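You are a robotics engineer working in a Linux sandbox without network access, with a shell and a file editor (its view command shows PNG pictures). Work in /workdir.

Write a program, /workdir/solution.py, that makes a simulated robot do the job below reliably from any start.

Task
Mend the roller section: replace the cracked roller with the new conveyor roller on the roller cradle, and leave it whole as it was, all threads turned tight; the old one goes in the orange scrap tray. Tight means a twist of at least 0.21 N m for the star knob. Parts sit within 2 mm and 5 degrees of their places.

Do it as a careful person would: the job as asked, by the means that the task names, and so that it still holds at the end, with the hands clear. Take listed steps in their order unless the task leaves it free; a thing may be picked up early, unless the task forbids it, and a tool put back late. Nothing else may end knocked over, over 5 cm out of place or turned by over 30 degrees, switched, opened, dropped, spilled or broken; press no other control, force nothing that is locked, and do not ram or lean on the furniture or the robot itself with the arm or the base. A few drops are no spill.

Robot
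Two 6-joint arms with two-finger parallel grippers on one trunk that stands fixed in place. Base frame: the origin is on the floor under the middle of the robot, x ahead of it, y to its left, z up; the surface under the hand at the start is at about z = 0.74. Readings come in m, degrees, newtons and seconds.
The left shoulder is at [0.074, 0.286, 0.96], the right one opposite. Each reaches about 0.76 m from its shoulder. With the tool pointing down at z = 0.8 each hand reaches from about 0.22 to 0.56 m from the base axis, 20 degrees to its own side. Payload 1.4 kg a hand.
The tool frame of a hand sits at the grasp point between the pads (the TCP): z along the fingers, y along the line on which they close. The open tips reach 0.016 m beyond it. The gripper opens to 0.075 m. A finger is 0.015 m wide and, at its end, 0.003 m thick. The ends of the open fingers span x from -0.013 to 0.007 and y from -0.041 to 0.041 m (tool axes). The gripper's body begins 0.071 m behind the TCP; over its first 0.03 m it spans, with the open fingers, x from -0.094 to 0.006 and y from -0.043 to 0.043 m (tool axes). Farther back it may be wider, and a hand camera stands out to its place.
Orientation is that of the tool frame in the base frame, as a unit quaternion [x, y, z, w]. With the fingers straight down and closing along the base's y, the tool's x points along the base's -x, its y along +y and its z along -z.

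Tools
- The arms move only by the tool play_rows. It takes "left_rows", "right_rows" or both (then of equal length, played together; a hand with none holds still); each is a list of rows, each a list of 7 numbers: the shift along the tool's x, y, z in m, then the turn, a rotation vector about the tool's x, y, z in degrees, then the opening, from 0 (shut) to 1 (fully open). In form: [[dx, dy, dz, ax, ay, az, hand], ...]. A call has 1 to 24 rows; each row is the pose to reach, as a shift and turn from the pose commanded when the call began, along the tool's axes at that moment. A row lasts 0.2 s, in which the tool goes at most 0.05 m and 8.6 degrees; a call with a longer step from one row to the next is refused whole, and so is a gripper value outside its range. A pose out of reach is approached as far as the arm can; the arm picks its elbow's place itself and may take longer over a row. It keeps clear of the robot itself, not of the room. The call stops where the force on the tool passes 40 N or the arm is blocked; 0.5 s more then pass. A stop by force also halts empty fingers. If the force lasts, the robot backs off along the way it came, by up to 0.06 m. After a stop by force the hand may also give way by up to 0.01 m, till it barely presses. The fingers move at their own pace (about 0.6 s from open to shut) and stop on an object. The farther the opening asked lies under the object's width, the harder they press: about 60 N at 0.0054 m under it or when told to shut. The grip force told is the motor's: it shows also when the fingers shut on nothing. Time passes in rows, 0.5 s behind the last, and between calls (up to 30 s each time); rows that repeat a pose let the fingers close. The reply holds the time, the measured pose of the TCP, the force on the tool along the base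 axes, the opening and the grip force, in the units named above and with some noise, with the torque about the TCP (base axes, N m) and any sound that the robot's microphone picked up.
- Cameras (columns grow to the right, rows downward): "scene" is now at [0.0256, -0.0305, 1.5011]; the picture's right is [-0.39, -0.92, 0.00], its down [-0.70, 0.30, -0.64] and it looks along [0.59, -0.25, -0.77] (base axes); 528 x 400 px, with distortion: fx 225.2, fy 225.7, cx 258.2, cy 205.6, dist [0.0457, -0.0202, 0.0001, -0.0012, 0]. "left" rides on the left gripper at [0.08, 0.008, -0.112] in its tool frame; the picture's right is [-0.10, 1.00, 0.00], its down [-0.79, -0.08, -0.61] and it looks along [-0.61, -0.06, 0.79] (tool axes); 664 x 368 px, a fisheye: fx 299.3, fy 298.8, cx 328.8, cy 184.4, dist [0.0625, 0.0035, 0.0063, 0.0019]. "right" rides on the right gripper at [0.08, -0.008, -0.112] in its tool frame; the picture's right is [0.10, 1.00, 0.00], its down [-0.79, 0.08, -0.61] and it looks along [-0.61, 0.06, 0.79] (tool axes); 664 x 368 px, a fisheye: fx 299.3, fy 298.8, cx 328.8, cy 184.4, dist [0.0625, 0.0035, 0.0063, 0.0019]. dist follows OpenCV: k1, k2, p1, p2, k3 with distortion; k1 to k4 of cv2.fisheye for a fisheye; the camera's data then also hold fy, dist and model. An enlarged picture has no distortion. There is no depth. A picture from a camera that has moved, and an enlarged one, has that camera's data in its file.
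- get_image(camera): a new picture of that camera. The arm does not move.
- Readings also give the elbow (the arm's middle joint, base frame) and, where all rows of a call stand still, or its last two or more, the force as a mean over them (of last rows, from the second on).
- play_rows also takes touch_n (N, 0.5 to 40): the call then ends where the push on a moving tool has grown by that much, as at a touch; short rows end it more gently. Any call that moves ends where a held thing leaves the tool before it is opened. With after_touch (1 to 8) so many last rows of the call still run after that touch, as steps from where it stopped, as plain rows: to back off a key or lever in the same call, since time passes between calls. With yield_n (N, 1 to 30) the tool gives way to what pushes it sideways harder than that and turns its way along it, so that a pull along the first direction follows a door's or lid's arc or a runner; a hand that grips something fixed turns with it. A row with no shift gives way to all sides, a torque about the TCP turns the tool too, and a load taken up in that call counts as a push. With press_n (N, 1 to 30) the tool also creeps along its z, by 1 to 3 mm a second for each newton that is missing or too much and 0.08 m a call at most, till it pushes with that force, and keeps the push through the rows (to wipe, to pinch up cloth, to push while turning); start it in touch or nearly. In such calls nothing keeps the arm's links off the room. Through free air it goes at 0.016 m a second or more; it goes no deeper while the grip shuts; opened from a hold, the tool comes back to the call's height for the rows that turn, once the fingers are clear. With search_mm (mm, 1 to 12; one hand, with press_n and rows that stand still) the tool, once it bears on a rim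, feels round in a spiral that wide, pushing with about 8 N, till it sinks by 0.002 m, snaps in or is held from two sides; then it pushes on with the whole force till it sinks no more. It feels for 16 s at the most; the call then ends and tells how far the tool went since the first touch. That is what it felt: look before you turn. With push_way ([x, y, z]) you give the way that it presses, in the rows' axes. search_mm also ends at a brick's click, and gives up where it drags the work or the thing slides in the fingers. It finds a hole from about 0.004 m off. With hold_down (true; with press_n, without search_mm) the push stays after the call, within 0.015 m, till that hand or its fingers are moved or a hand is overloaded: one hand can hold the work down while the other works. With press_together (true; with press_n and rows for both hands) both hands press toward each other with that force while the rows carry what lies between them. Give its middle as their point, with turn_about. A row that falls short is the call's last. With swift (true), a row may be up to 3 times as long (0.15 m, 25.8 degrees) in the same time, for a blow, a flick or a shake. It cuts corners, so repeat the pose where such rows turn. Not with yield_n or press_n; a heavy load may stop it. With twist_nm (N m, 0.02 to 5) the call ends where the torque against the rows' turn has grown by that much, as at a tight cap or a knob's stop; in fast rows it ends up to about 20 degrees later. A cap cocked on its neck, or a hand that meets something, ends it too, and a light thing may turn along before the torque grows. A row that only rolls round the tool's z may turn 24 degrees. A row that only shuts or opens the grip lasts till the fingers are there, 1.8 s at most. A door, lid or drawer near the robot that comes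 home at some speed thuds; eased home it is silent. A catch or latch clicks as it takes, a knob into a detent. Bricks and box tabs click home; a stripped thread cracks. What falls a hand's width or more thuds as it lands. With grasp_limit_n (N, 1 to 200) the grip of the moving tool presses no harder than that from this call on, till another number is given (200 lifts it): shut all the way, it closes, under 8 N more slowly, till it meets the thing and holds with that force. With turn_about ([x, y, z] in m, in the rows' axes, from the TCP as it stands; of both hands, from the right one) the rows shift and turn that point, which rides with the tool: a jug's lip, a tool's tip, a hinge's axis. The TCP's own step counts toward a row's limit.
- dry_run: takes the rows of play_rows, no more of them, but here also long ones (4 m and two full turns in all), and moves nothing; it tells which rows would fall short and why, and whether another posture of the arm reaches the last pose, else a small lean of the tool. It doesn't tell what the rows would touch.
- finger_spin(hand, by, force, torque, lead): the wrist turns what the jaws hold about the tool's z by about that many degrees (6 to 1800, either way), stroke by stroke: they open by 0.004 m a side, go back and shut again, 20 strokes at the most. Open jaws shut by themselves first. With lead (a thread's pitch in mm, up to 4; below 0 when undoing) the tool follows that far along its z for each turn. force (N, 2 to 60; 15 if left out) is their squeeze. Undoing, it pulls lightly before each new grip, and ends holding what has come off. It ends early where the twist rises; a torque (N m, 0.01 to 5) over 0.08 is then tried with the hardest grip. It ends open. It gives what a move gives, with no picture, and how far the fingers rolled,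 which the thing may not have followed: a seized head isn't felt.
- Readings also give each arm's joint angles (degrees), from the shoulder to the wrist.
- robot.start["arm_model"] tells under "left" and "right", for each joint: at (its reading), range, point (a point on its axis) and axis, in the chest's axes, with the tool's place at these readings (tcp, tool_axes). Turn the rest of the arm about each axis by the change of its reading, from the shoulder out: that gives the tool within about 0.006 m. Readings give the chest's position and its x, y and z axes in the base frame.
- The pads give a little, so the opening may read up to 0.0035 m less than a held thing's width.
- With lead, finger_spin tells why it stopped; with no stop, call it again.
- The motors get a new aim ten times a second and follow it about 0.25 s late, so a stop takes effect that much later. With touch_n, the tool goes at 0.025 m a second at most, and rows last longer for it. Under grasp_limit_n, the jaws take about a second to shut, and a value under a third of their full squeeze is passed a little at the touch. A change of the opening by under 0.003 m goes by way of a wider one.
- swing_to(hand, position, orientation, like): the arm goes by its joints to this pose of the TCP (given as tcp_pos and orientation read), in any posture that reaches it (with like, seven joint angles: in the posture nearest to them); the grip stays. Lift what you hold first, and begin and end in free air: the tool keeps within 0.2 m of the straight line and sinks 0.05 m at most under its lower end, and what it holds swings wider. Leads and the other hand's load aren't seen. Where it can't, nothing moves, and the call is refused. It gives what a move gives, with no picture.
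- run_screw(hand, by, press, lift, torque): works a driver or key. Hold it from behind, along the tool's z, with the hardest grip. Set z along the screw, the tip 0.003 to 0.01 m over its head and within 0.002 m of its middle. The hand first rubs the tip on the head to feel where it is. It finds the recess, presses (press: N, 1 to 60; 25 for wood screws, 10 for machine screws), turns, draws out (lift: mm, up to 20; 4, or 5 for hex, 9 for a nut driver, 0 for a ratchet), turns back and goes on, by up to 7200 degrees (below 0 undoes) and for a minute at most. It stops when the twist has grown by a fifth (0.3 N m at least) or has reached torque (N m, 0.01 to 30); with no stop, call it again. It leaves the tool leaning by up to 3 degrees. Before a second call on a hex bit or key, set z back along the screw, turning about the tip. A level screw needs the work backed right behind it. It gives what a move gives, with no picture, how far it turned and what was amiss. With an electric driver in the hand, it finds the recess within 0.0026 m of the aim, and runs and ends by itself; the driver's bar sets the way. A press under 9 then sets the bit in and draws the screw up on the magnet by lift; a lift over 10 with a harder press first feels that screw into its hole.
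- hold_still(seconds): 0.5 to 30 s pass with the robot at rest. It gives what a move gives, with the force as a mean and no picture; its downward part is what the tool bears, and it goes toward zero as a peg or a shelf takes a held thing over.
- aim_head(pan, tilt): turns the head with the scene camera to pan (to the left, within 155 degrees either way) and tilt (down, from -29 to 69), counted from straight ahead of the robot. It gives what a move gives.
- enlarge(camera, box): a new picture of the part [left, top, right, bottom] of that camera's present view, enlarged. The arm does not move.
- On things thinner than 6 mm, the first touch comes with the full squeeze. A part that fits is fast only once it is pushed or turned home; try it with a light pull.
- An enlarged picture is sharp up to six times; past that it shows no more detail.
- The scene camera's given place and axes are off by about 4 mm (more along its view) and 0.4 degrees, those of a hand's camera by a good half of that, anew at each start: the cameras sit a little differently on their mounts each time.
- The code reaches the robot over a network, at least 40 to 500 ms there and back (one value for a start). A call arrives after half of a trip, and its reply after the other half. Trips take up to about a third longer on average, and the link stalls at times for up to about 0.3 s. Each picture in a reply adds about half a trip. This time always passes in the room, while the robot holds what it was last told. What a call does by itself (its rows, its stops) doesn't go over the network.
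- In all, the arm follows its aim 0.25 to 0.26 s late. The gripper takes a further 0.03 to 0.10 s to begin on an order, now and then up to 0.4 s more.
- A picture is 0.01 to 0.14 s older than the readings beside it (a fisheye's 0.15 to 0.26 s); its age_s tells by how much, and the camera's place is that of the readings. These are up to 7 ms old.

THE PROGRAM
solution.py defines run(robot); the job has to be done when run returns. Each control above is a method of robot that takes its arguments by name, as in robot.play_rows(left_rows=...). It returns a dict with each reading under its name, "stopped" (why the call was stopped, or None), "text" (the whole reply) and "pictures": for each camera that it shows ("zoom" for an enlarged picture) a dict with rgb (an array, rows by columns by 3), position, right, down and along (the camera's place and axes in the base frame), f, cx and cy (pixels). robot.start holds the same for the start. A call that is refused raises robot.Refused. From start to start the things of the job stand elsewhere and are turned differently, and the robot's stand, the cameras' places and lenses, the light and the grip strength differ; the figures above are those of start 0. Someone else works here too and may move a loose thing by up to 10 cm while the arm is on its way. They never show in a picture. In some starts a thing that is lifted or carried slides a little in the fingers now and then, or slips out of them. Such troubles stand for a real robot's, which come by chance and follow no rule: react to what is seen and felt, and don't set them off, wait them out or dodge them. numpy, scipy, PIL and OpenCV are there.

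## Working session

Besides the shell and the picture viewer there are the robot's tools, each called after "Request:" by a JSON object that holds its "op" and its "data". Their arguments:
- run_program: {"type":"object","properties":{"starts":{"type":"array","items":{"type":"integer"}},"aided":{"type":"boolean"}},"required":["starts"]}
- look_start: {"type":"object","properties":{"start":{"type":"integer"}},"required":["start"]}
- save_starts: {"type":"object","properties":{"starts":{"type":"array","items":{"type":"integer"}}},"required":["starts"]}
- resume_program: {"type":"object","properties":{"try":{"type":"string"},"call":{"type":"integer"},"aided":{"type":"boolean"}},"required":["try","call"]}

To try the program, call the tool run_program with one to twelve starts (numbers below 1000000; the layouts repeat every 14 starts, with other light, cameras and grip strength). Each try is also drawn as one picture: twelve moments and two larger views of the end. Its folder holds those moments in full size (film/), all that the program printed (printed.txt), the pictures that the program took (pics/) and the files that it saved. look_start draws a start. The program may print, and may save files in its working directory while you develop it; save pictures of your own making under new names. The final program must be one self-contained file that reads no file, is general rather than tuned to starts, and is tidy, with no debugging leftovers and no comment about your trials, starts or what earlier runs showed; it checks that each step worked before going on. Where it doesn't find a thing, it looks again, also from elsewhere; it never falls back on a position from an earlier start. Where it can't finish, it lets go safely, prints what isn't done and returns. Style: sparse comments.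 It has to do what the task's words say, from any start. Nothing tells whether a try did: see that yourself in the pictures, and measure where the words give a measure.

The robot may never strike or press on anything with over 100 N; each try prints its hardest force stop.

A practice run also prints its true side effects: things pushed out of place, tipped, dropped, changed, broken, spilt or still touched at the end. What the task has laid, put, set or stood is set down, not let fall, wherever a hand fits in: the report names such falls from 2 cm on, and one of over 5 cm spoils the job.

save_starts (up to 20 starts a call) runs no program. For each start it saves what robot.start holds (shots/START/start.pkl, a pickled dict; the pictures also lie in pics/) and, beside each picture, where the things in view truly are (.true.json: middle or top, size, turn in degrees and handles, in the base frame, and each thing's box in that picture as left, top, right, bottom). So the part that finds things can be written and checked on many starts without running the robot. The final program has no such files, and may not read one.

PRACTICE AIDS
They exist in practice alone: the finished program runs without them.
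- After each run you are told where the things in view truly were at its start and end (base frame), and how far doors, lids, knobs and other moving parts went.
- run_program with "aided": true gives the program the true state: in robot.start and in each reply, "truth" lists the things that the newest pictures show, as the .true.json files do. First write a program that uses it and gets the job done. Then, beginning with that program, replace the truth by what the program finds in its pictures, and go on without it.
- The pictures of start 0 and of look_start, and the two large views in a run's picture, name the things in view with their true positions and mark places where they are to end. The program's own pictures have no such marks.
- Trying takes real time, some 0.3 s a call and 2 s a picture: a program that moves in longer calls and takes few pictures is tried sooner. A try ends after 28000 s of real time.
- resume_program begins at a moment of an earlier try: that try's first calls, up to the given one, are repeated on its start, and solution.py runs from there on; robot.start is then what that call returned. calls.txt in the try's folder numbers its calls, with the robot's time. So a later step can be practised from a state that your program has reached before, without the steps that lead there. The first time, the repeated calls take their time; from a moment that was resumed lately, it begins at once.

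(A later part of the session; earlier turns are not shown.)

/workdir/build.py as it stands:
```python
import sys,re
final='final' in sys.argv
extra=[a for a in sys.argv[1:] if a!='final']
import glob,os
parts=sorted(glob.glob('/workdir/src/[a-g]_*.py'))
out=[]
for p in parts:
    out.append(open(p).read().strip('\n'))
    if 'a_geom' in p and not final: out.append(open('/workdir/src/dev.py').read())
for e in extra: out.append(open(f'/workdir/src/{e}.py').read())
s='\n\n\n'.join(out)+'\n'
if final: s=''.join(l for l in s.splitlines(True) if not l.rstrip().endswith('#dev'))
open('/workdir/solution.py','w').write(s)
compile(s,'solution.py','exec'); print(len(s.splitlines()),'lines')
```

Request:
{"op": "run_program", "data": {"starts": [0,2,10], "aided": true}}

```text
start 0: the program ran to its end; ended at 160 s after 86 calls; force stops 0; side effects: none; picture: runs/032_start0/film.png
truly, at the start (base frame, m): conveyor roller middle [0.515, -0.073, 0.785], turned -90.0 degrees; conveyor roller middle [0.515, -0.124, 0.785], turned -90.0 degrees; conveyor roller middle [0.515, -0.175, 0.785], turned -90.0 degrees; conveyor roller middle [0.3, -0.313, 0.753], turned 175.0 degrees; conveyor roller middle [0.515, -0.276, 0.785], turned -90.0 degrees; conveyor roller middle [0.515, -0.327, 0.785], turned -90.0 degrees; guide rail middle [0.455, -0.2, 0.8], turned -90.0 degrees; guide rail middle [0.575, -0.2, 0.8], turned -90.0 degrees; star knob middle [0.455, -0.2, 0.82], turned -90.0 degrees; star knob middle [0.575, -0.2, 0.82], turned -90.0 degrees; cracked roller middle [0.515, -0.225, 0.785], turned -90.0 degrees; orange scrap tray top [0.515, 0.11, 0.744], turned -90.0 degrees; bearing box middle [0.24, -0.04, 0.757], turned -95.0 degrees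; photo eye box middle [0.28, -0.46, 0.755], turned -98.0 degrees; scrap tray middle [0.515, 0.11, 0.757], turned -90.0 degrees; roller cradle middle [0.515, -0.5, 0.749], turned -90.0 degrees
truly, at the end (base frame, m): conveyor roller middle [0.515, -0.073, 0.785], turned -90.0 degrees; conveyor roller middle [0.515, -0.124, 0.785], turned -90.0 degrees; conveyor roller middle [0.515, -0.175, 0.785], turned -90.0 degrees; conveyor roller middle [0.342, -0.295, 0.752], turned -45.0 degrees; conveyor roller middle [0.515, -0.276, 0.785], turned -90.0 degrees; conveyor roller middle [0.515, -0.327, 0.785], turned -90.0 degrees; guide rail middle [0.455, -0.2, 0.8], turned -90.0 degrees; guide rail middle [0.575, -0.2, 0.8], turned -90.0 degrees; star knob middle [0.455, -0.2, 0.82], turned -90.0 degrees; star knob middle [0.575, -0.2, 0.82], turned -90.0 degrees; cracked roller middle [0.515, -0.225, 0.785], turned -90.0 degrees; orange scrap tray top [0.515, 0.11, 0.744], turned -90.0 degrees; photo eye box middle [0.28, -0.46, 0.755], turned -98.0 degrees
[[0.514, -0.498, 0.762]]
fits True [-5.0  0.1  9.2] y-180.0 p-25.5 r0.0

start 2: the program ran to its end; ended at 170 s after 84 calls; force stops 0; side effects: none; picture: runs/032_start2/film.png
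truly, at the start (base frame, m): conveyor roller middle [0.515, 0.027, 0.785], turned -90.0 degrees; conveyor roller middle [0.515, -0.024, 0.785], turned -90.0 degrees; conveyor roller middle [0.515, -0.075, 0.785], turned -90.0 degrees; conveyor roller middle [0.382, -0.305, 0.752], turned 167.0 degrees; conveyor roller middle [0.515, -0.176, 0.785], turned -90.0 degrees; conveyor roller middle [0.515, -0.227, 0.785], turned -90.0 degrees; guide rail middle [0.455, -0.1, 0.8], turned -90.0 degrees; guide rail middle [0.575, -0.1, 0.8], turned -90.0 degrees; star knob middle [0.455, -0.1, 0.82], turned -90.0 degrees; star knob middle [0.575, -0.1, 0.82], turned -90.0 degrees; cracked roller middle [0.515, -0.125, 0.785], turned -90.0 degrees; orange scrap tray top [0.515, 0.21, 0.744], turned -90.0 degrees; bearing box middle [0.24, 0.06, 0.757], turned -95.0 degrees; photo eye box middle [0.28, -0.36, 0.755], turned -98.0 degrees; scrap tray middle [0.515, 0.21, 0.757], turned -90.0 degrees; roller cradle middle [0.515, -0.4, 0.749], turned -90.0 degrees
truly, at the end (base frame, m): conveyor roller middle [0.515, 0.027, 0.785], turned -90.0 degrees; conveyor roller middle [0.515, -0.024, 0.785], turned -90.0 degrees; conveyor roller middle [0.515, -0.075, 0.785], turned -90.0 degrees; conveyor roller middle [0.366, -0.214, 0.753], turned -45.0 degrees; conveyor roller middle [0.515, -0.176, 0.785], turned -90.0 degrees; conveyor roller middle [0.515, -0.227, 0.785], turned -90.0 degrees; guide rail middle [0.455, -0.1, 0.8], turned -90.0 degrees; guide rail middle [0.575, -0.1, 0.8], turned -90.0 degrees; star knob middle [0.455, -0.1, 0.82], turned -90.0 degrees; star knob middle [0.575, -0.1, 0.82], turned -90.0 degrees; cracked roller middle [0.515, -0.125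, 0.785], turned -90.0 degrees; orange scrap tray top [0.515, 0.21, 0.744], turned -90.0 degrees; photo eye box middle [0.28, -0.36, 0.755], turned -98.0 degrees
[[0.513, -0.401, 0.761]]
fits True [-4.5  0.2 10.4] y180.0 p-25.3 r0.0

start 10: the program ran to its end; ended at 153 s after 93 calls; force stops 0; side effects: none; picture: runs/032_start10/film.png
truly, at the start (base frame, m): conveyor roller middle [0.515, -0.023, 0.785], turned -90.0 degrees; conveyor roller middle [0.515, -0.074, 0.785], turned -90.0 degrees; conveyor roller middle [0.515, -0.125, 0.785], turned -90.0 degrees; conveyor roller middle [0.503, -0.568, 0.752], turned -56.0 degrees; conveyor roller middle [0.515, -0.226, 0.785], turned -90.0 degrees; conveyor roller middle [0.515, -0.277, 0.785], turned -90.0 degrees; guide rail middle [0.455, -0.15, 0.8], turned -90.0 degrees; guide rail middle [0.575, -0.15, 0.8], turned -90.0 degrees; star knob middle [0.455, -0.15, 0.82], turned -90.0 degrees; star knob middle [0.575, -0.15, 0.82], turned -90.0 degrees; cracked roller middle [0.515, -0.175, 0.785], turned -90.0 degrees; orange scrap tray top [0.515, 0.16, 0.744], turned -90.0 degrees; bearing box middle [0.24, 0.01, 0.757], turned -95.0 degrees; photo eye box middle [0.28, -0.41, 0.755], turned -98.0 degrees; scrap tray middle [0.515, 0.16, 0.757], turned -90.0 degrees; roller cradle middle [0.531, -0.48, 0.749], turned -54.0 degrees
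truly, at the end (base frame, m): conveyor roller middle [0.515, -0.023, 0.785], turned -90.0 degrees; conveyor roller middle [0.515, -0.074, 0.785], turned -90.0 degrees; conveyor roller middle [0.515, -0.125, 0.785], turned -90.0 degrees; conveyor roller middle [0.343, -0.256, 0.752], turned -90.0 degrees; conveyor roller middle [0.515, -0.226, 0.785], turned -90.0 degrees; conveyor roller middle [0.515, -0.277, 0.785], turned -90.0 degrees; guide rail middle [0.455, -0.15, 0.8], turned -90.0 degrees; guide rail middle [0.575, -0.15, 0.8], turned -90.0 degrees; star knob middle [0.455, -0.15, 0.82], turned -90.0 degrees; star knob middle [0.575, -0.15, 0.82], turned -90.0 degrees; cracked roller middle [0.515, -0.175, 0.785], turned -90.0 degrees; orange scrap tray top [0.515, 0.16, 0.744], turned -90.0 degrees; photo eye box middle [0.28, -0.41, 0.755], turned -98.0 degrees
[[0.529, -0.487, 0.761]]
fits False [11.8  0.1  8.3] y-179.9 p-24.9 r0.0
```

```bash
cd /workdir; for s in 0 2 10; do grep -E "found new|see new|grip plan right|TROUBLE|G=30|grasp_limit" runs/032_start$s/log.txt | tail -7 | sed -E 's/ +/ /g' | cut -c1-110; echo; done
```

```text
[63 113] grip plan right new roller 2.50 [180.0 25.0 8.0 -5.0 0.0] gap 7.64 slack 60.52
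[64 120] grip plan right new roller 2.50 [180.0 25.0 8.0 -5.0 0.0] gap 7.64 slack 60.52
[67 126] see new roller [ 0.4 -296.7 -30.0] y179.3 p-0.8 r0.0 up 1.00
[67 126] grip plan right new roller 4.47 [180.0 25.0 8.0 -5.0 0.0] gap 3.82 slack 60.95
[69 130] see new roller [ 0.4 -296.8 -29.5] y179.6 p-0.7 r0.0 up 1.00
[73 136] r [ -4.6 -297.6 -19.8] y-4.2 p25.7 r8.2 lag [-0.1 0.4 0.5 0.2 -0.2 -0.0] F [-0.3 -0.4 0.8] Mz 0.00 w 
[84 153] see new roller [-169.8 -92.7 -40.8] y44.9 p2.5 r0.0 up 1.00

[62 118] grip plan right new roller 3.47 [180.0 25.0 0.0 -5.0 0.0] gap 3.82 slack 64.87
[63 126] grip plan right new roller 3.47 [180.0 25.0 0.0 -5.0 0.0] gap 3.82 slack 64.87
[66 132] see new roller [ 0.5 -299.8 -31.7] y179.7 p-1.7 r0.0 up 1.00
[66 132] grip plan right new roller 4.47 [180.0 25.0 8.0 -5.0 0.0] gap 3.82 slack 61.82
[68 136] see new roller [ -1.8 -301.0 -30.1] y179.7 p-0.7 r0.0 up 1.00
[71 142] r [ -6.4 -303.0 -19.5] y-4.3 p25.5 r8.1 lag [ 0.6 -0.7 1.3 0.1 -0.1 -0.3] F [0.2 0.7 0.1] Mz 0.00 w 2
[82 162] see new roller [-147.1 -113.7 -39.4] y44.8 p-1.2 r0.0 up 1.00

[68 107] grip plan right new roller 2.79 [ 0.0 25.0 8.0 12.0 0.0] gap 9.30 slack 18.43
[69 114] grip plan right new roller 2.79 [ 0.0 25.0 8.0 12.0 0.0] gap 9.30 slack 18.43
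[72 120] see new roller [ 14.7 -333.7 -28.6] y35.0 p1.1 r0.0 up 1.00
[72 120] grip plan right new roller 5.32 [ 0.0 25.0 8.0 12.0 0.0] gap 3.82 slack 22.03
[74 123] see new roller [ 14.6 -338.8 -28.4] y35.1 p1.0 r0.0 up 1.00
[80 131] r [ 24.6 -333.6 -19.9] y31.3 p25.5 r8.1 lag [-0.3 -0.6 -0.7 0.0 0.3 -0.1] F [ 3.1 -2.1 0.1] Mz 0.05 w
[91 147] see new roller [-169.5 -106.4 -38.2] y0.3 p0.4 r0.0 up 1.00
```

```bash
cd /workdir && python3 build.py final && wc -l solution.py && grep -n "dev" solution.py | head; awk 'length>120' solution.py | head; ls
```

```text
1755 lines
1755 solution.py
K.npy
build.py
comp.pkl
ed.py
ev.sh
finds.pkl
fits.pkl
held.pkl
kin.py
last.sh
lg.sh
mont.py
pics
replay.py
res1.pkl
runs
shots
show.py
solution.py
src
src_017
src_023
src_026
src_027
src_031
st.sh
start0
t1.py
t10.py
t11.py
t12.py
t13.py
t14.py
t15.py
t16.py
t17.py
t18.py
t19.py
t2.py
t20.py
t21.py
t22.py
t23.py
t24.py
t25.py
t26.py
t27.py
t28.py
t29.py
t3.py
t30.py
t31.py
t32.py
t33.py
t34.py
t4.py
t5.py
t6.py
t7.py
t8.py
t9.py
tools.py
truth.py
v0.py
vis.py
```

```bash
cd /workdir && sed -n 1,620p solution.py
```

```text
"""Replace the cracked roller of the roller section.

The near star knob and guide rail come off, the cracked roller is tilted out from under
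the far rail and laid in the tray, the new one goes in the same way, rail and knob go
back on, and both knobs are tightened.

All places are given in the section's frame: origin in the middle, level with the top of
its walls, x across and away from the robot, y along it. The arms' readings are corrected
by matching edge models of the parts to the hand cameras' pictures.
"""
import cv2
import numpy as np
from scipy.spatial.transform import Rotation

inv, norm = np.linalg.inv, np.linalg.norm
X, Y, Z = np.eye(3)
DEG = np.pi / 180

BENCH_HEIGHT = 0.74
TABLE = -0.05
RAIL_X = 0.06
RAIL_HALF = np.array([0.15, 0.009, 0.01])
PIN_Y = 0.1016
SLOTS = (np.arange(6) - 2.5) * 0.0508
AXLE_Z = -0.0055
ROLLER_R = 0.0125
KNOB_Z = 0.03
OPEN = 0.075
PITCH = 25
LEANS = (-35, 43)
LOOK, HOVER = 0.11, 0.05
GOOD_FIT = 1.05
SHOULDERS = np.array([(0.074, 0.286, 0.96), (0.074, -0.286, 0.96)])
ROBOT_BOXES = [((0, 0, 0.7), (0.18, 0.45, 0.19)), *[(at, (0.07, 0.07, 0.1)) for at in SHOULDERS]]
CLOSE_UP = [182, 68, 482, 368]


class Trouble(Exception):
    """A step did not work."""


# Geometry

def rot(v):
    return Rotation.from_rotvec(v).as_matrix()


def rotvec(R):
    return Rotation.from_matrix(R).as_rotvec()


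def frame(p=(0, 0, 0), R=np.eye(3)):
    T = np.eye(4)
    T[:3, :3], T[:3, 3] = R, p
    return T


def turn(axis, degrees):
    return frame(R=rot(axis * degrees * DEG))


def lying(x, y, z, yaw):
    return frame((x, y, z)) @ turn(Z, yaw)


def heading(T):
    return np.arctan2(T[1, 0], T[0, 0]) / DEG


def apply(T, points):
    return np.asarray(points) @ T[:3, :3].T + T[:3, 3]


def unit(v):
    return v / (norm(v, axis=-1, keepdims=True) + 1e-15)


def diff(A, B):
    return np.r_[A[:3, 3] - B[:3, 3], rotvec(A[:3, :3] @ B[:3, :3].T)]


def nudge(T, d):
    return frame(T[:3, 3] + d[:3], rot(d[3:]) @ T[:3, :3])


def corners(middle, half, n=2):
    grid = np.stack(np.meshgrid(*[np.linspace(-1, 1, n)] * 3), -1).reshape(-1, 3)
    return np.asarray(middle) + grid * half


def level(T, long=True):
    """T with its y axis level, and its x axis too unless the thing is long."""
    x = unit(T[:3, 0] * [1, 1, long])
    y = unit(np.cross(Z, x))
    return frame(T[:3, 3], np.c_[x, y, np.cross(x, y)])


def down(yaw=0, tilt=0, roll=0):
    """Fingers down; tilt leans them along the heading, roll about it."""
    return turn(Z, yaw) @ turn(X, roll) @ turn(Y, 180 - tilt)


# Pictures

class View:
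    def __init__(self, picture):
        self.focal = np.array([picture["f"], picture.get("fy", picture["f"])])
        self.centre = np.array([picture["cx"], picture["cy"]])
        self.lens, self.dist = picture.get("model"), picture.get("dist")
        axes = np.array([picture["right"], picture["down"], picture["along"]]).T
        self.given = self.pose = frame(picture["position"], rot(rotvec(axes)))
        image = cv2.GaussianBlur(picture["rgb"].astype(np.float32), (0, 0), 0.7)
        logs = np.log(image[::4, ::4].reshape(-1, 3) + 4)
        self.image = image / np.exp(np.median(logs - logs.mean(1, keepdims=True), 0))
        self.mask = np.ones(image.shape[:2], np.uint8)

    def pixels(self, points):
        """Picture places of points in the camera's frame."""
        k = self.dist
        if self.lens == "fisheye":
            r = norm(points[..., :2], axis=-1) + 1e-12
            a = np.arctan2(r, points[..., 2])
            u = points[..., :2] * (a * np.polyval([*k[3::-1], 1], a * a) / r)[..., None]
        else:
            u = points[..., :2] / np.maximum(points[..., 2:], 1e-3)
            if self.lens:
                x, y = u[..., 0], u[..., 1]
                r2 = np.minimum(x * x + y * y, 3)
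                g = np.polyval([k[4], k[1], k[0], 1], r2)
                u = np.stack([x * g + 2 * k[2] * x * y + k[3] * (r2 + 2 * x * x),
                              y * g + 2 * k[3] * x * y + k[2] * (r2 + 2 * y * y)], -1)
        return np.clip(u * self.focal + self.centre, -5000, 5000)

    def project(self, points):
        return self.pixels(apply(inv(self.pose), points))

    def sample(self, u):
        u = u.astype(np.float32)
        return cv2.remap(self.image, u[..., 0], u[..., 1], cv2.INTER_LINEAR,
                         borderMode=cv2.BORDER_REPLICATE)

    def sees(self, u):
        ok = ((u > 3) & (u < np.array(self.mask.shape[::-1]) - 4)).all(-1)
        i = np.rint(u[ok]).astype(int)
        ok[ok] = self.mask[i[:, 1], i[:, 0]] > 0
        return ok

    def hide(self, points, margin=3):
        hull = cv2.convexHull(np.rint(self.project(points)).astype(np.int32))
        cv2.fillConvexPoly(self.mask, hull, 0)
        cv2.polylines(self.mask, [hull], True, 0, 2 * margin)

    def without(self, *solids):
        other = object.__new__(View)
        other.__dict__ = dict(self.__dict__, mask=self.mask.copy())
        for points in solids:
            other.hide(points)
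        return other


# Edge models: rows of point, direction, outward side, and the colour that falls off outward

BRIGHT = np.ones(3) / 3
DARK = -BRIGHT
BLUE = np.array([-1.3, -0.5, 1.6])
TAN = np.array([1.0, 0.6, -1.5])
ORANGE = np.array([0.8, -0.2, -0.6])


def edges(points, along, outward, colour):
    return np.hstack([np.broadcast_to(a, points.shape) for a in (points, along, outward, colour)])


def line(a, b, outward, colour, gap=0.004):
    a, b = np.asarray(a, float), np.asarray(b, float)
    n = int(np.ceil(norm(b - a) / gap))
    return edges(a + np.outer((np.arange(n) + 0.5) / n, b - a), unit(b - a), outward, colour)


def circle(n):
    a = np.arange(n) * 2 * np.pi / n
    return np.c_[np.cos(a), np.sin(a), 0 * a]


def hole(middle, radius):
    ring = circle(12)
    return edges(middle + radius * ring, np.cross(Z, ring), ring, DARK)


def outline(points, eye, colour, gap=0.003):
    """The silhouette of a convex solid."""
    middle = points.mean(0)
    rays = unit(points - eye)
    ahead = unit(rays.mean(0))
    side = unit(np.cross(ahead, np.eye(3)[abs(ahead).argmin()]))
    flat = rays @ np.c_[side, np.cross(ahead, side)] / np.maximum(rays @ ahead, 0.02)[:, None]
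    a = points[cv2.convexHull(1e3 * flat.astype(np.float32), returnPoints=False)[:, 0]]
    span = np.roll(a, -1, 0) - a
    outward = unit(np.cross(span, a - eye))
    outward *= np.sign(((a - middle) * outward).sum(1))[:, None]
    around = np.r_[0, np.cumsum(norm(np.cross(span, unit(a + span / 2 - eye)), axis=1))]
    part, i = np.modf(np.interp(np.arange(gap / 2, around[-1], gap), around, np.arange(len(a) + 1)))
    i = i.astype(int)
    return edges(a[i] + span[i] * part[:, None], unit(span[i]), outward[i], colour)


def unhidden(model, eye, boxes):
    points = model[:, :3]
    ray = np.where(abs(eye - points) < 1e-9, 1e-9, eye - points)
    seen = np.ones(len(points), bool)
    for middle, half in boxes:
        t = [(np.add(middle, s * np.asarray(half)) - points) / ray for s in (-1, 1)]
        enter, leave = np.minimum(*t).max(1), np.maximum(*t).min(1)
        seen &= (leave < np.maximum(enter, 0)) | (enter > 1)
    return model[seen]


def visible(view, M, model):
    """Points, picture places, picture normals and colours of a model at M in the camera."""
    rows = model(inv(M)[:3, 3])
    points = apply(M, rows[:, :3])
    u = view.pixels(points)
    along, outward = (view.pixels(points + 1e-4 * rows[:, i:i + 3] @ M[:3, :3].T) - u for i in (3, 6))
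    normals = unit(along)[:, ::-1] * [-1, 1]
    normals *= np.where((normals * outward).sum(1) < 0, -1, 1)[:, None]
    ok = view.sees(u) & (points[:, 2] > 0.02)
    return points[ok], u[ok], normals[ok], rows[ok, 9:]


def nearest_edges(view, u, normals, colours, reach):
    t = np.arange(-reach - 1.5, reach + 1.6, 0.5)
    across = u[:, None] + normals[:, None] * t[:, None]
    along = (normals[:, ::-1] * [-1, 1])[:, None]
    profile = sum(view.sample(across + k * along) for k in (-1, 0, 1)) / 3
    level = (profile * colours[:, None]).sum(-1) / (profile.mean((1, 2)) + 25)[:, None]
    fall = level[:, :-2] - level[:, 2:]
    mid, t = fall[:, 1:-1], t[2:-2]
    merit = np.minimum(mid, 0.15) * np.exp(-0.5 * (t / reach) ** 2) + 1e-3 * mid
    merit *= (mid >= fall[:, :-2]) & (mid > fall[:, 2:])
    best = merit.argmax(1)
    a, b, c = (fall[np.arange(len(u)), best + k] for k in range(3))
    weight = np.clip((b - 0.015) / 0.05, 0, 1) * (merit.max(1) > 0)
    return (t[best] + 0.25 * (a - c) / np.minimum(a - 2 * b + c, -1e-6)) * (weight > 0), weight


class Match:
    """Fits models, which share the pose M in the camera, to their views.

    spread is the prior covariance of a shift and turn along the model's own axes.
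    """

    def __init__(self, pairs, M, spread, reach=8):
        prior, x = inv(spread), np.zeros(6)
        self.M, self.share, self.count = M, 0.0, 0
        for reach in np.geomspace(reach, 1.5, 7):
            found = [self.measure(view, model, reach) for view, model in pairs]
            J, gap, weight = (np.concatenate(a) for a in zip(*found))
            if len(gap) < 8:
                return
            step = np.zeros(6)
            for i in range(6):
                scale = max(0.5, 0.6 * reach * 0.7 ** i)
                w = weight / (1 + ((gap - J @ step) / scale) ** 2) ** 2
                self.cov = inv(J.T @ (J * w[:, None]) + prior)
                step = self.cov @ (J.T @ (w * gap) - prior @ x)
            x = x + step
            self.M = M @ nudge(np.eye(4), x)
        good = (abs(gap - J @ step) < 0.8) & (weight > 0.3)
        self.share, self.count, self.change = good.mean(), good.sum(), x

    def measure(self, view, model, reach):
        points, u, normals, colours = visible(view, self.M, model)
        if not len(u):
            return np.zeros((0, 6)), np.zeros(0), np.zeros(0)
        shift = np.stack([((view.pixels(points + 1e-5 * axis) - u) * normals).sum(1) / 1e-5
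                          for axis in self.M[:3, :3].T], 1)
        J = np.c_[shift, np.cross(apply(inv(self.M), points), shift)]
        return J, *nearest_edges(view, u, normals, colours, reach)


def spread(shift_mm, turn_deg):
    return np.diag(np.r_[np.ones(3) / 1000 * shift_mm, np.ones(3) * DEG * turn_deg] ** 2)


def best_shift(view, poses, model, span, step=3):
    """The pose, of those given, and the shift in the picture that suit the model best."""
    smooth = cv2.GaussianBlur(view.image, (0, 0), 0.7 * step)
    smooth = np.log(smooth + 25)
    slopes = [cv2.Sobel(smooth, -1, *d) / 8 for d in ((1, 0), (0, 1))]
    steps = np.arange(-(span // step), span // step + 1) * step
    shifts = np.stack(np.meshgrid(steps, steps), -1).reshape(-1, 2)
    best = (-np.inf, poses[0], np.zeros(2))
    for M in poses:
        _, u, normals, colours = visible(view, M, model)
        if len(u) < 8:
            continue
        keep = slice(None, None, 1 + len(u) // 400)
        at = np.rint(u[keep, None] + shifts).astype(int).clip(0, np.array(view.mask.shape[::-1]) - 1)
        at = at[..., 1], at[..., 0]
        rise = sum((slope[at] * colours[keep, None]).sum(-1) * normals[keep, None, i]
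                   for i, slope in enumerate(slopes))
        score = (np.tanh(-12 * step * rise) * view.mask[at]).mean(0)
        if score.max() > best[0]:
            best = (score.max(), M, shifts[score.argmax()])
    return best[1], best[2] / view.focal


class Plan:
    """A view redrawn from above for things at height z."""

    def __init__(self, view, z, low, high, cell):
        self.cell = cell
        x, y = np.meshgrid(np.arange(low[0], high[0], cell), np.arange(low[1], high[1], cell))
        self.points = np.stack([x, y, np.full_like(x, z)], -1)
        u = view.project(self.points)
        self.seen = view.sees(u)
        logs = np.log(view.sample(u) + 4)
        self.logs = logs - (np.median(logs[self.seen], 0) if self.seen.any() else 0)
        self.light = self.logs.mean(-1)

    def mean(self, values, kernel):
        seen = self.seen.astype(np.float32)
        total, part = (cv2.filter2D(a, -1, kernel / kernel.sum(), borderType=cv2.BORDER_CONSTANT)
                       for a in (values.astype(np.float32) * seen, seen))
        return total / np.maximum(part, 0.05), part

    def axes(self, radius, yaw):
        n = int(radius / self.cell) + 1
        x, y = np.meshgrid(*[np.arange(-n, n + 1) * self.cell] * 2)
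        c, s = np.cos(yaw * DEG), np.sin(yaw * DEG)
        return abs(c * x + s * y), abs(c * y - s * x)

    def bar(self, values, half, yaw, gap, rim=0.014):
        """How much a rectangle of that half size stands out from its surroundings."""
        a, b = self.axes(norm(half + gap + rim), yaw)
        inside, part = self.mean(values, 1.0 * ((a < half[0]) & (b < half[1])))
        outside = np.maximum(a - half[0], b - half[1])
        around = self.mean(values, 1.0 * ((outside > gap) & (outside < gap + rim)))[0]
        return (inside - around) * np.clip(part / 0.6, 0, 1) * (0.8 + 0.2 * part)

    def peaks(self, score, yaws, count=3, apart=0.04):
        maps = np.array([score(yaw) for yaw in yaws])
        best, found = maps.max(0), []
        for _ in range(count):
            i = np.unravel_index(best.argmax(), best.shape)
            found.append((best[i], lying(*self.points[i], yaws[maps[:, i[0], i[1]].argmax()])))
            best[norm(self.points - self.points[i], axis=-1) < apart] = -1
        return found


# The parts; rollers and rails lie along their own x

ROLLER_BODY = np.vstack([circle(32)[:, [2, 0, 1]] * r + X * x * s
                         for x, r in ((0.048, 0.0123), (0.05, 0.0103)) for s in (-1, 1)])
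FINGER = np.array([[6.6, 19.0, -40.4], [6.3, 7.43, -12.07], [6.0, 2.69, 16.13], [5.25, 0.1, 15.5],
                   [-4.97, 0.05, 15.38], [-18.0, 0.09, 1.05], [-51.1, 2.4, -35.2]]) / 1000

# Boxes as (middle, half size); of each pair, the near one comes first
WALLS = [((s * RAIL_X, 0, -0.025), (0.009, 0.152, 0.0245)) for s in (-1, 1)]
RAILS = [((s * RAIL_X, 0, 0.01), (0.009, 0.15, 0.0105)) for s in (-1, 1)]
KNOBS = [((s * RAIL_X, 0, 0.032), (0.017, 0.017, 0.013)) for s in (-1, 1)]
BODIES = [((0, y, AXLE_Z), (0.0505, 0.011, 0.012)) for y in SLOTS]
STUD = ((-RAIL_X, 0, 0.016), (0.005, 0.005, 0.017))
FLANGE = ((0, 0, -0.046), (0.092, 0.153, 0.004))
WHOLE = [((0, 0, -0.015), (0.07, 0.153, 0.035)), *KNOBS]


def box_distance(points, boxes):
    return min((abs(points - middle) - half).max(1).min() for middle, half in boxes)


def roller_edges(colour):
    return lambda eye: outline(ROLLER_BODY, eye, colour, 0.002)


def rail_edges(eye):
    holes = [hole([x, 0, 0.01 * np.sign(eye[2])], r) for x, r in ((-PIN_Y, 0.0034), (0, 0.0045), (PIN_Y, 0.0034))
             if abs(eye[2]) > 0.4 * abs(eye[1]) + 0.01]
    return np.vstack([outline(corners(0, RAIL_HALF - 0.00015), eye, BRIGHT), *holes])


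def knob_edges(eye):
    rim = circle(60) * (0.0147 + 0.001 * np.cos(np.arange(60) * np.pi / 5))[:, None]
    if abs(unit(eye)[2]) < 0.5:
        hub = 0.009 * circle(24) - Z * 0.01
        return outline(np.vstack([rim + Z * 0.009, rim - Z * 0.0045, hub]), eye, DARK, 0.0015)
    along = unit(np.roll(rim, -1, 0) - np.roll(rim, 1, 0))
    outward = np.cross(along, Z)
    lower = ((eye - rim) * outward).sum(1) * eye[2] > 0
    rim = rim + np.outer(np.where(lower, -0.0045, 0.009), Z)
    steady = abs((unit(eye - rim) * outward).sum(1)) > 0.08
    return np.vstack([edges(rim, along, outward, DARK)[steady], hole(Z * 0.01 * np.sign(eye[2]), 0.004)])


def tray_edges(eye):
    rim = 0.008 * circle(16) + np.sign(circle(16) + 1e-9) * [0.077, 0.047, 0]
    return outline(np.vstack([rim + Z * 0.0175, rim - Z * 0.0175]), eye, ORANGE)


class Part:
    """A loose thing; gap is how far the fingertips stay above its underside.

    fitted: it is in its place. fallen: it may lie anywhere, in any attitude.
    lost: the head did not find it.
    """

    def __init__(self, name, half, model, colour, gap=0.002):
        self.name, self.half, self.edges, self.colour, self.gap = name, np.array(half), model, colour, gap
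        self.width, self.long, self.bar = 2 * half[1], half[0] > 1.2 * half[1], half[0] > 10 * half[1]
        self.pose = self.home = None
        self.fitted = self.fallen = self.lost = False
        self.failed_grips = []

    def solid(self, T, n=2):
        return apply(T, corners(0, self.half, n))

    def seen_at(self, T):
        """Takes a new pose, without swapping the ends of the part."""
        swapped = self.pose is not None and T[:3, 0] @ self.pose[:3, 0] < 0
        self.pose, self.lost = T @ turn(Z, 180 * swapped), False
        if T[2, 2] > 0.99 and T[2, 3] < TABLE + self.half[2] + 0.012:
            self.fallen &= box_distance(self.solid(T, 5), WHOLE) < 0.025

    def stance(self):
        """The frame in which grips on it are given."""
        return level(self.pose) if self.long else frame(self.pose[:3, 3])

    def at_home(self):
        """Whether it is on the stud, or a roller in its slots."""
        if self.home is None:
            return False
        off = inv(self.home) @ self.pose
        in_line = abs(off[0, 0]) > 0.985 or self.home[0, 3] == -RAIL_X
        return norm(off[:2, 3]) < 0.011 and abs(off[2, 3] - 0.006) < 0.018 and off[2, 2] > 0.97 and in_line

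    def distance(self, points):
        return box_distance(apply(inv(self.pose), points), [(0, self.half)])


def finger_edges(opening):
    rows = []
    for s in (-1, 1):
        points = FINGER * [1, s, 1] + Y * s * opening / 2
        for a, b, outward in zip(points, points[1:], (s * Y, s * Y, X + Z, -s * Y, -s * Y, -s * Y)):
            rows.append(line(a + 0.12 * (b - a), b - 0.12 * (b - a), outward, DARK, norm(b - a) / 10))
    return lambda eye: np.vstack(rows)


def gripper_solids(opening):
    """Points of the convex pieces of the gripper: fingertips, finger roots, body."""
    def piece(levels, s):
        return np.array([[x, s * (opening / 2 + y), z]
                         for z in np.linspace(*levels, 5)
                         for x in np.linspace(0.0065, 0.9 * z - 0.0195, 5)
                         for y in (0, np.interp(z, [-0.07, -0.012, 0.016], [0.033, 0.0075, 0.003]))])
    fingers = [piece(levels, s) for levels in ((0.016, -0.012), (-0.012, -0.07)) for s in (-1, 1)]
    return fingers + [corners((-0.04, 0, -0.086), (0.054, max(0.05, opening / 2 + 0.035), 0.016), 6)]


def hand_points(opening):
    wrist = corners((-0.044, 0, -0.17), (0.05, 0.05, 0.07), 4)
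    motor = corners((-0.11, 0, -0.15), (0.03, 0.03, 0.042), 3)
    camera = corners((0.055, 0, -0.125), (0.045, 0.025, 0.025), 3)
    return np.vstack([*gripper_solids(opening), wrist, motor, camera])


def slot_pose(index):
    return frame((0, SLOTS[index], AXLE_Z))


def rail_seat(side):
    return lying(side * RAIL_X, 0, RAIL_HALF[2], 90)


def section_edges(rollers, near_rail):
    """rollers: the colour of each roller that is in its place, by slot."""
    sides, rails, knobs = ((-1, 1), RAILS, KNOBS) if near_rail else ((1,), RAILS[1:], [STUD, KNOBS[1]])

    def placed(T, model, eye):
        rows = model(apply(inv(T), eye))
        return np.hstack([apply(T, rows[:, :3]), rows[:, 3:6] @ T[:3, :3].T,
                          rows[:, 6:9] @ T[:3, :3].T, rows[:, 9:]])

    def model(eye):
        rows = [unhidden(placed(rail_seat(s), rail_edges, eye), eye, knobs + BODIES) for s in sides]
        rows += [unhidden(placed(slot_pose(i), roller_edges(colour), eye), eye,
                          knobs + WALLS + rails + BODIES[:i] + BODIES[i + 1:])
                 for i, colour in rollers.items()]
        return np.vstack(rows)
    return model


# The arms

class Chain:
    """The kinematics of one arm."""
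    JOINTS = [0, 1, 3, 4, 5, 6]

    def __init__(self, start, side):
        model = start["arm_model"][side]
        chest = frame(start["chest position"], rot(rotvec(np.array(start["chest axes"]).T)))
        self.zero = np.radians(model["at"])[self.JOINTS]
        self.low, self.high = np.radians(model["range"])[self.JOINTS].T
        self.points = apply(chest, model["point"])[self.JOINTS]
        self.axes = unit(np.array(model["axis"]) @ chest[:3, :3].T)[self.JOINTS]
        self.tool = chest @ frame(model["tcp"], rot(rotvec(np.array(model["tool_axes"]).T)))

    def forward(self, q):
        R, t, points, axes = np.eye(3), np.zeros(3), [], []
        for point, axis, Q in zip(self.points, self.axes, rot(self.axes * (q - self.zero)[:, None])):
            points.append(R @ point + t)
            axes.append(R @ axis)
            t, R = t + R @ (point - Q @ point), R @ Q
        T = frame(t, R) @ self.tool
        return T, np.c_[np.cross(axes, T[:3, 3] - points), axes].T

    def solve(self, T, q):
        """Joint angles near q for the pose T, and by how much they miss it."""
        weight = np.repeat([1, 0.2], 3)
        for _ in range(40):
            F, J = self.forward(q)
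            miss, J = diff(T, F) * weight, J * weight[:, None]
            if norm(miss) < 1e-5:
                break
            step = np.linalg.solve(J.T @ J + 2e-5 * np.eye(6), J.T @ miss)
            q = np.clip(q + step * min(1, 0.4 / abs(step).max()), self.low, self.high)
        return q, norm(miss)

    def slack(self, q):
        """Degrees left to the nearest limit; a straight elbow is given more room."""
        return min(*(q - self.low), *(self.high - q), q[2] - 20 * DEG) / DEG


class Hand:
    """An arm with its gripper and camera.

    A Kalman filter keeps the errors of the readings: an offset for each joint, the error
    of the section's place, and a second offset for each joint that fades as it moves.
    """
    WANDER = np.r_[np.zeros(12), np.radians([0.15, 0.15, 0.2, 0.25, 0.25, 0.25])] ** 2

    def __init__(self, robot, side):
        self.robot, self.side = robot, side
        self.sign = 1 if side == "left" else -1
        self.chain = Chain(robot.start, side)
        self.section = np.eye(4)
        self.errors = np.zeros(18)
        self.cov = np.diag(np.r_[np.radians([1, 2, 2, 3, 2, 3]), [0.006] * 3, 0.003, 0.003, 0.01,
                                 np.zeros(6)] ** 2 + self.WANDER)
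        self.width = OPEN
        self.part = self.seat = None
        self.touching = self.awake = self.parked = False
        self.note(robot.start)
        self.command, self.rest = self.read, self.q
        self.mount = self.given_mount = inv(self.read) @ View(robot.start["pictures"][side]).given

    def note(self, reply):
        def reading(name):
            return np.array(reply[f"{self.side}_{name}"])
        self.read = frame(reading("tcp_pos"), Rotation.from_quat(reading("orientation")).as_matrix())
        self.q = self.chain.solve(self.read, np.radians(reading("joint angles"))[Chain.JOINTS])[0]
        self.force, self.moment = reading("ft_force"), reading("moment")
        self.opening = float(reading("opening"))

    def corrected(self, q, change=0):
        errors = self.errors + change
        tool = self.chain.forward(q + errors[:6] + errors[12:])[0]
        return inv(nudge(self.section, errors[6:12])) @ tool

    @property
    def pose(self):
        return self.corrected(self.q)

    @property
    def held(self):
        return self.pose @ self.seat

    def holding(self, position, yaw):
        """The tool's pose in which the held part lies level at position, with that heading.

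        For a knob, the heading is the tool's, and one that is not upright in the fingers is
        turned as far toward upright as the bench allows.
        """
        if self.part.long:
            return lying(*position, yaw) @ turn(X, -90 * round(self.seat[1, 2])) @ inv(self.seat)
        lean = np.arctan2(-self.seat[0, 2], -self.seat[2, 2]) / DEG
        tool = down(yaw, np.clip(lean, *LEANS))
        return frame(position - apply(tool, self.seat[:3, 3])) @ tool

    def joints(self, pose, near=None):
        """The joint readings at which the tool truly has this pose, or None."""
        offsets = self.errors[:6] + self.errors[12:]
        goal = nudge(self.section, self.errors[6:12]) @ pose
        q, miss = self.chain.solve(goal, self.rest if near is None else near + offsets)
        return q - offsets if miss < 1e-3 else None

    def slack(self, pose):
        q = self.joints(pose)
        return -1 if q is None else self.chain.slack(q)

    def raised(self, pose, z):
        """The pose raised to that height, and drawn in as far as the arm's reach asks."""
        shoulder = apply(inv(self.section), SHOULDERS[int(self.sign < 0)])
        inward = unit((shoulder - pose[:3, 3]) * [1, 1, 0])
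        poses = [frame(Z * max(0, z - pose[2, 3]) + inward * by) @ pose for by in (0, 0.025, 0.05, 0.075, 0.1)]
        return next((P for P in poses if self.slack(P) > 3), pose)

    def play(self, aims, **options):
        """Plays poses in the terms of the readings; tells why it stopped, if it did."""
        base = self.command
        for i in range(0, len(aims), 24):
            steps = [inv(base) @ T for T in aims[i:i + 24]]
            rows = [[*T[:3, 3], *rotvec(T[:3, :3]) / DEG, self.width / OPEN] for T in steps]
            before = self.q
            reply = self.robot.play_rows(**{f"{self.side}_rows": np.array(rows).tolist()}, **options)
            self.note(reply)
            fade = np.r_[np.ones(12), np.exp(-abs(self.q - before) / 0.1 - 0.02)]
            self.errors = self.errors * fade
            self.cov = self.cov * np.outer(fade, fade) + np.diag((1 - fade ** 2) * self.WANDER)
            self.command, base = self.command @ steps[-1], base @ steps[-1]
```

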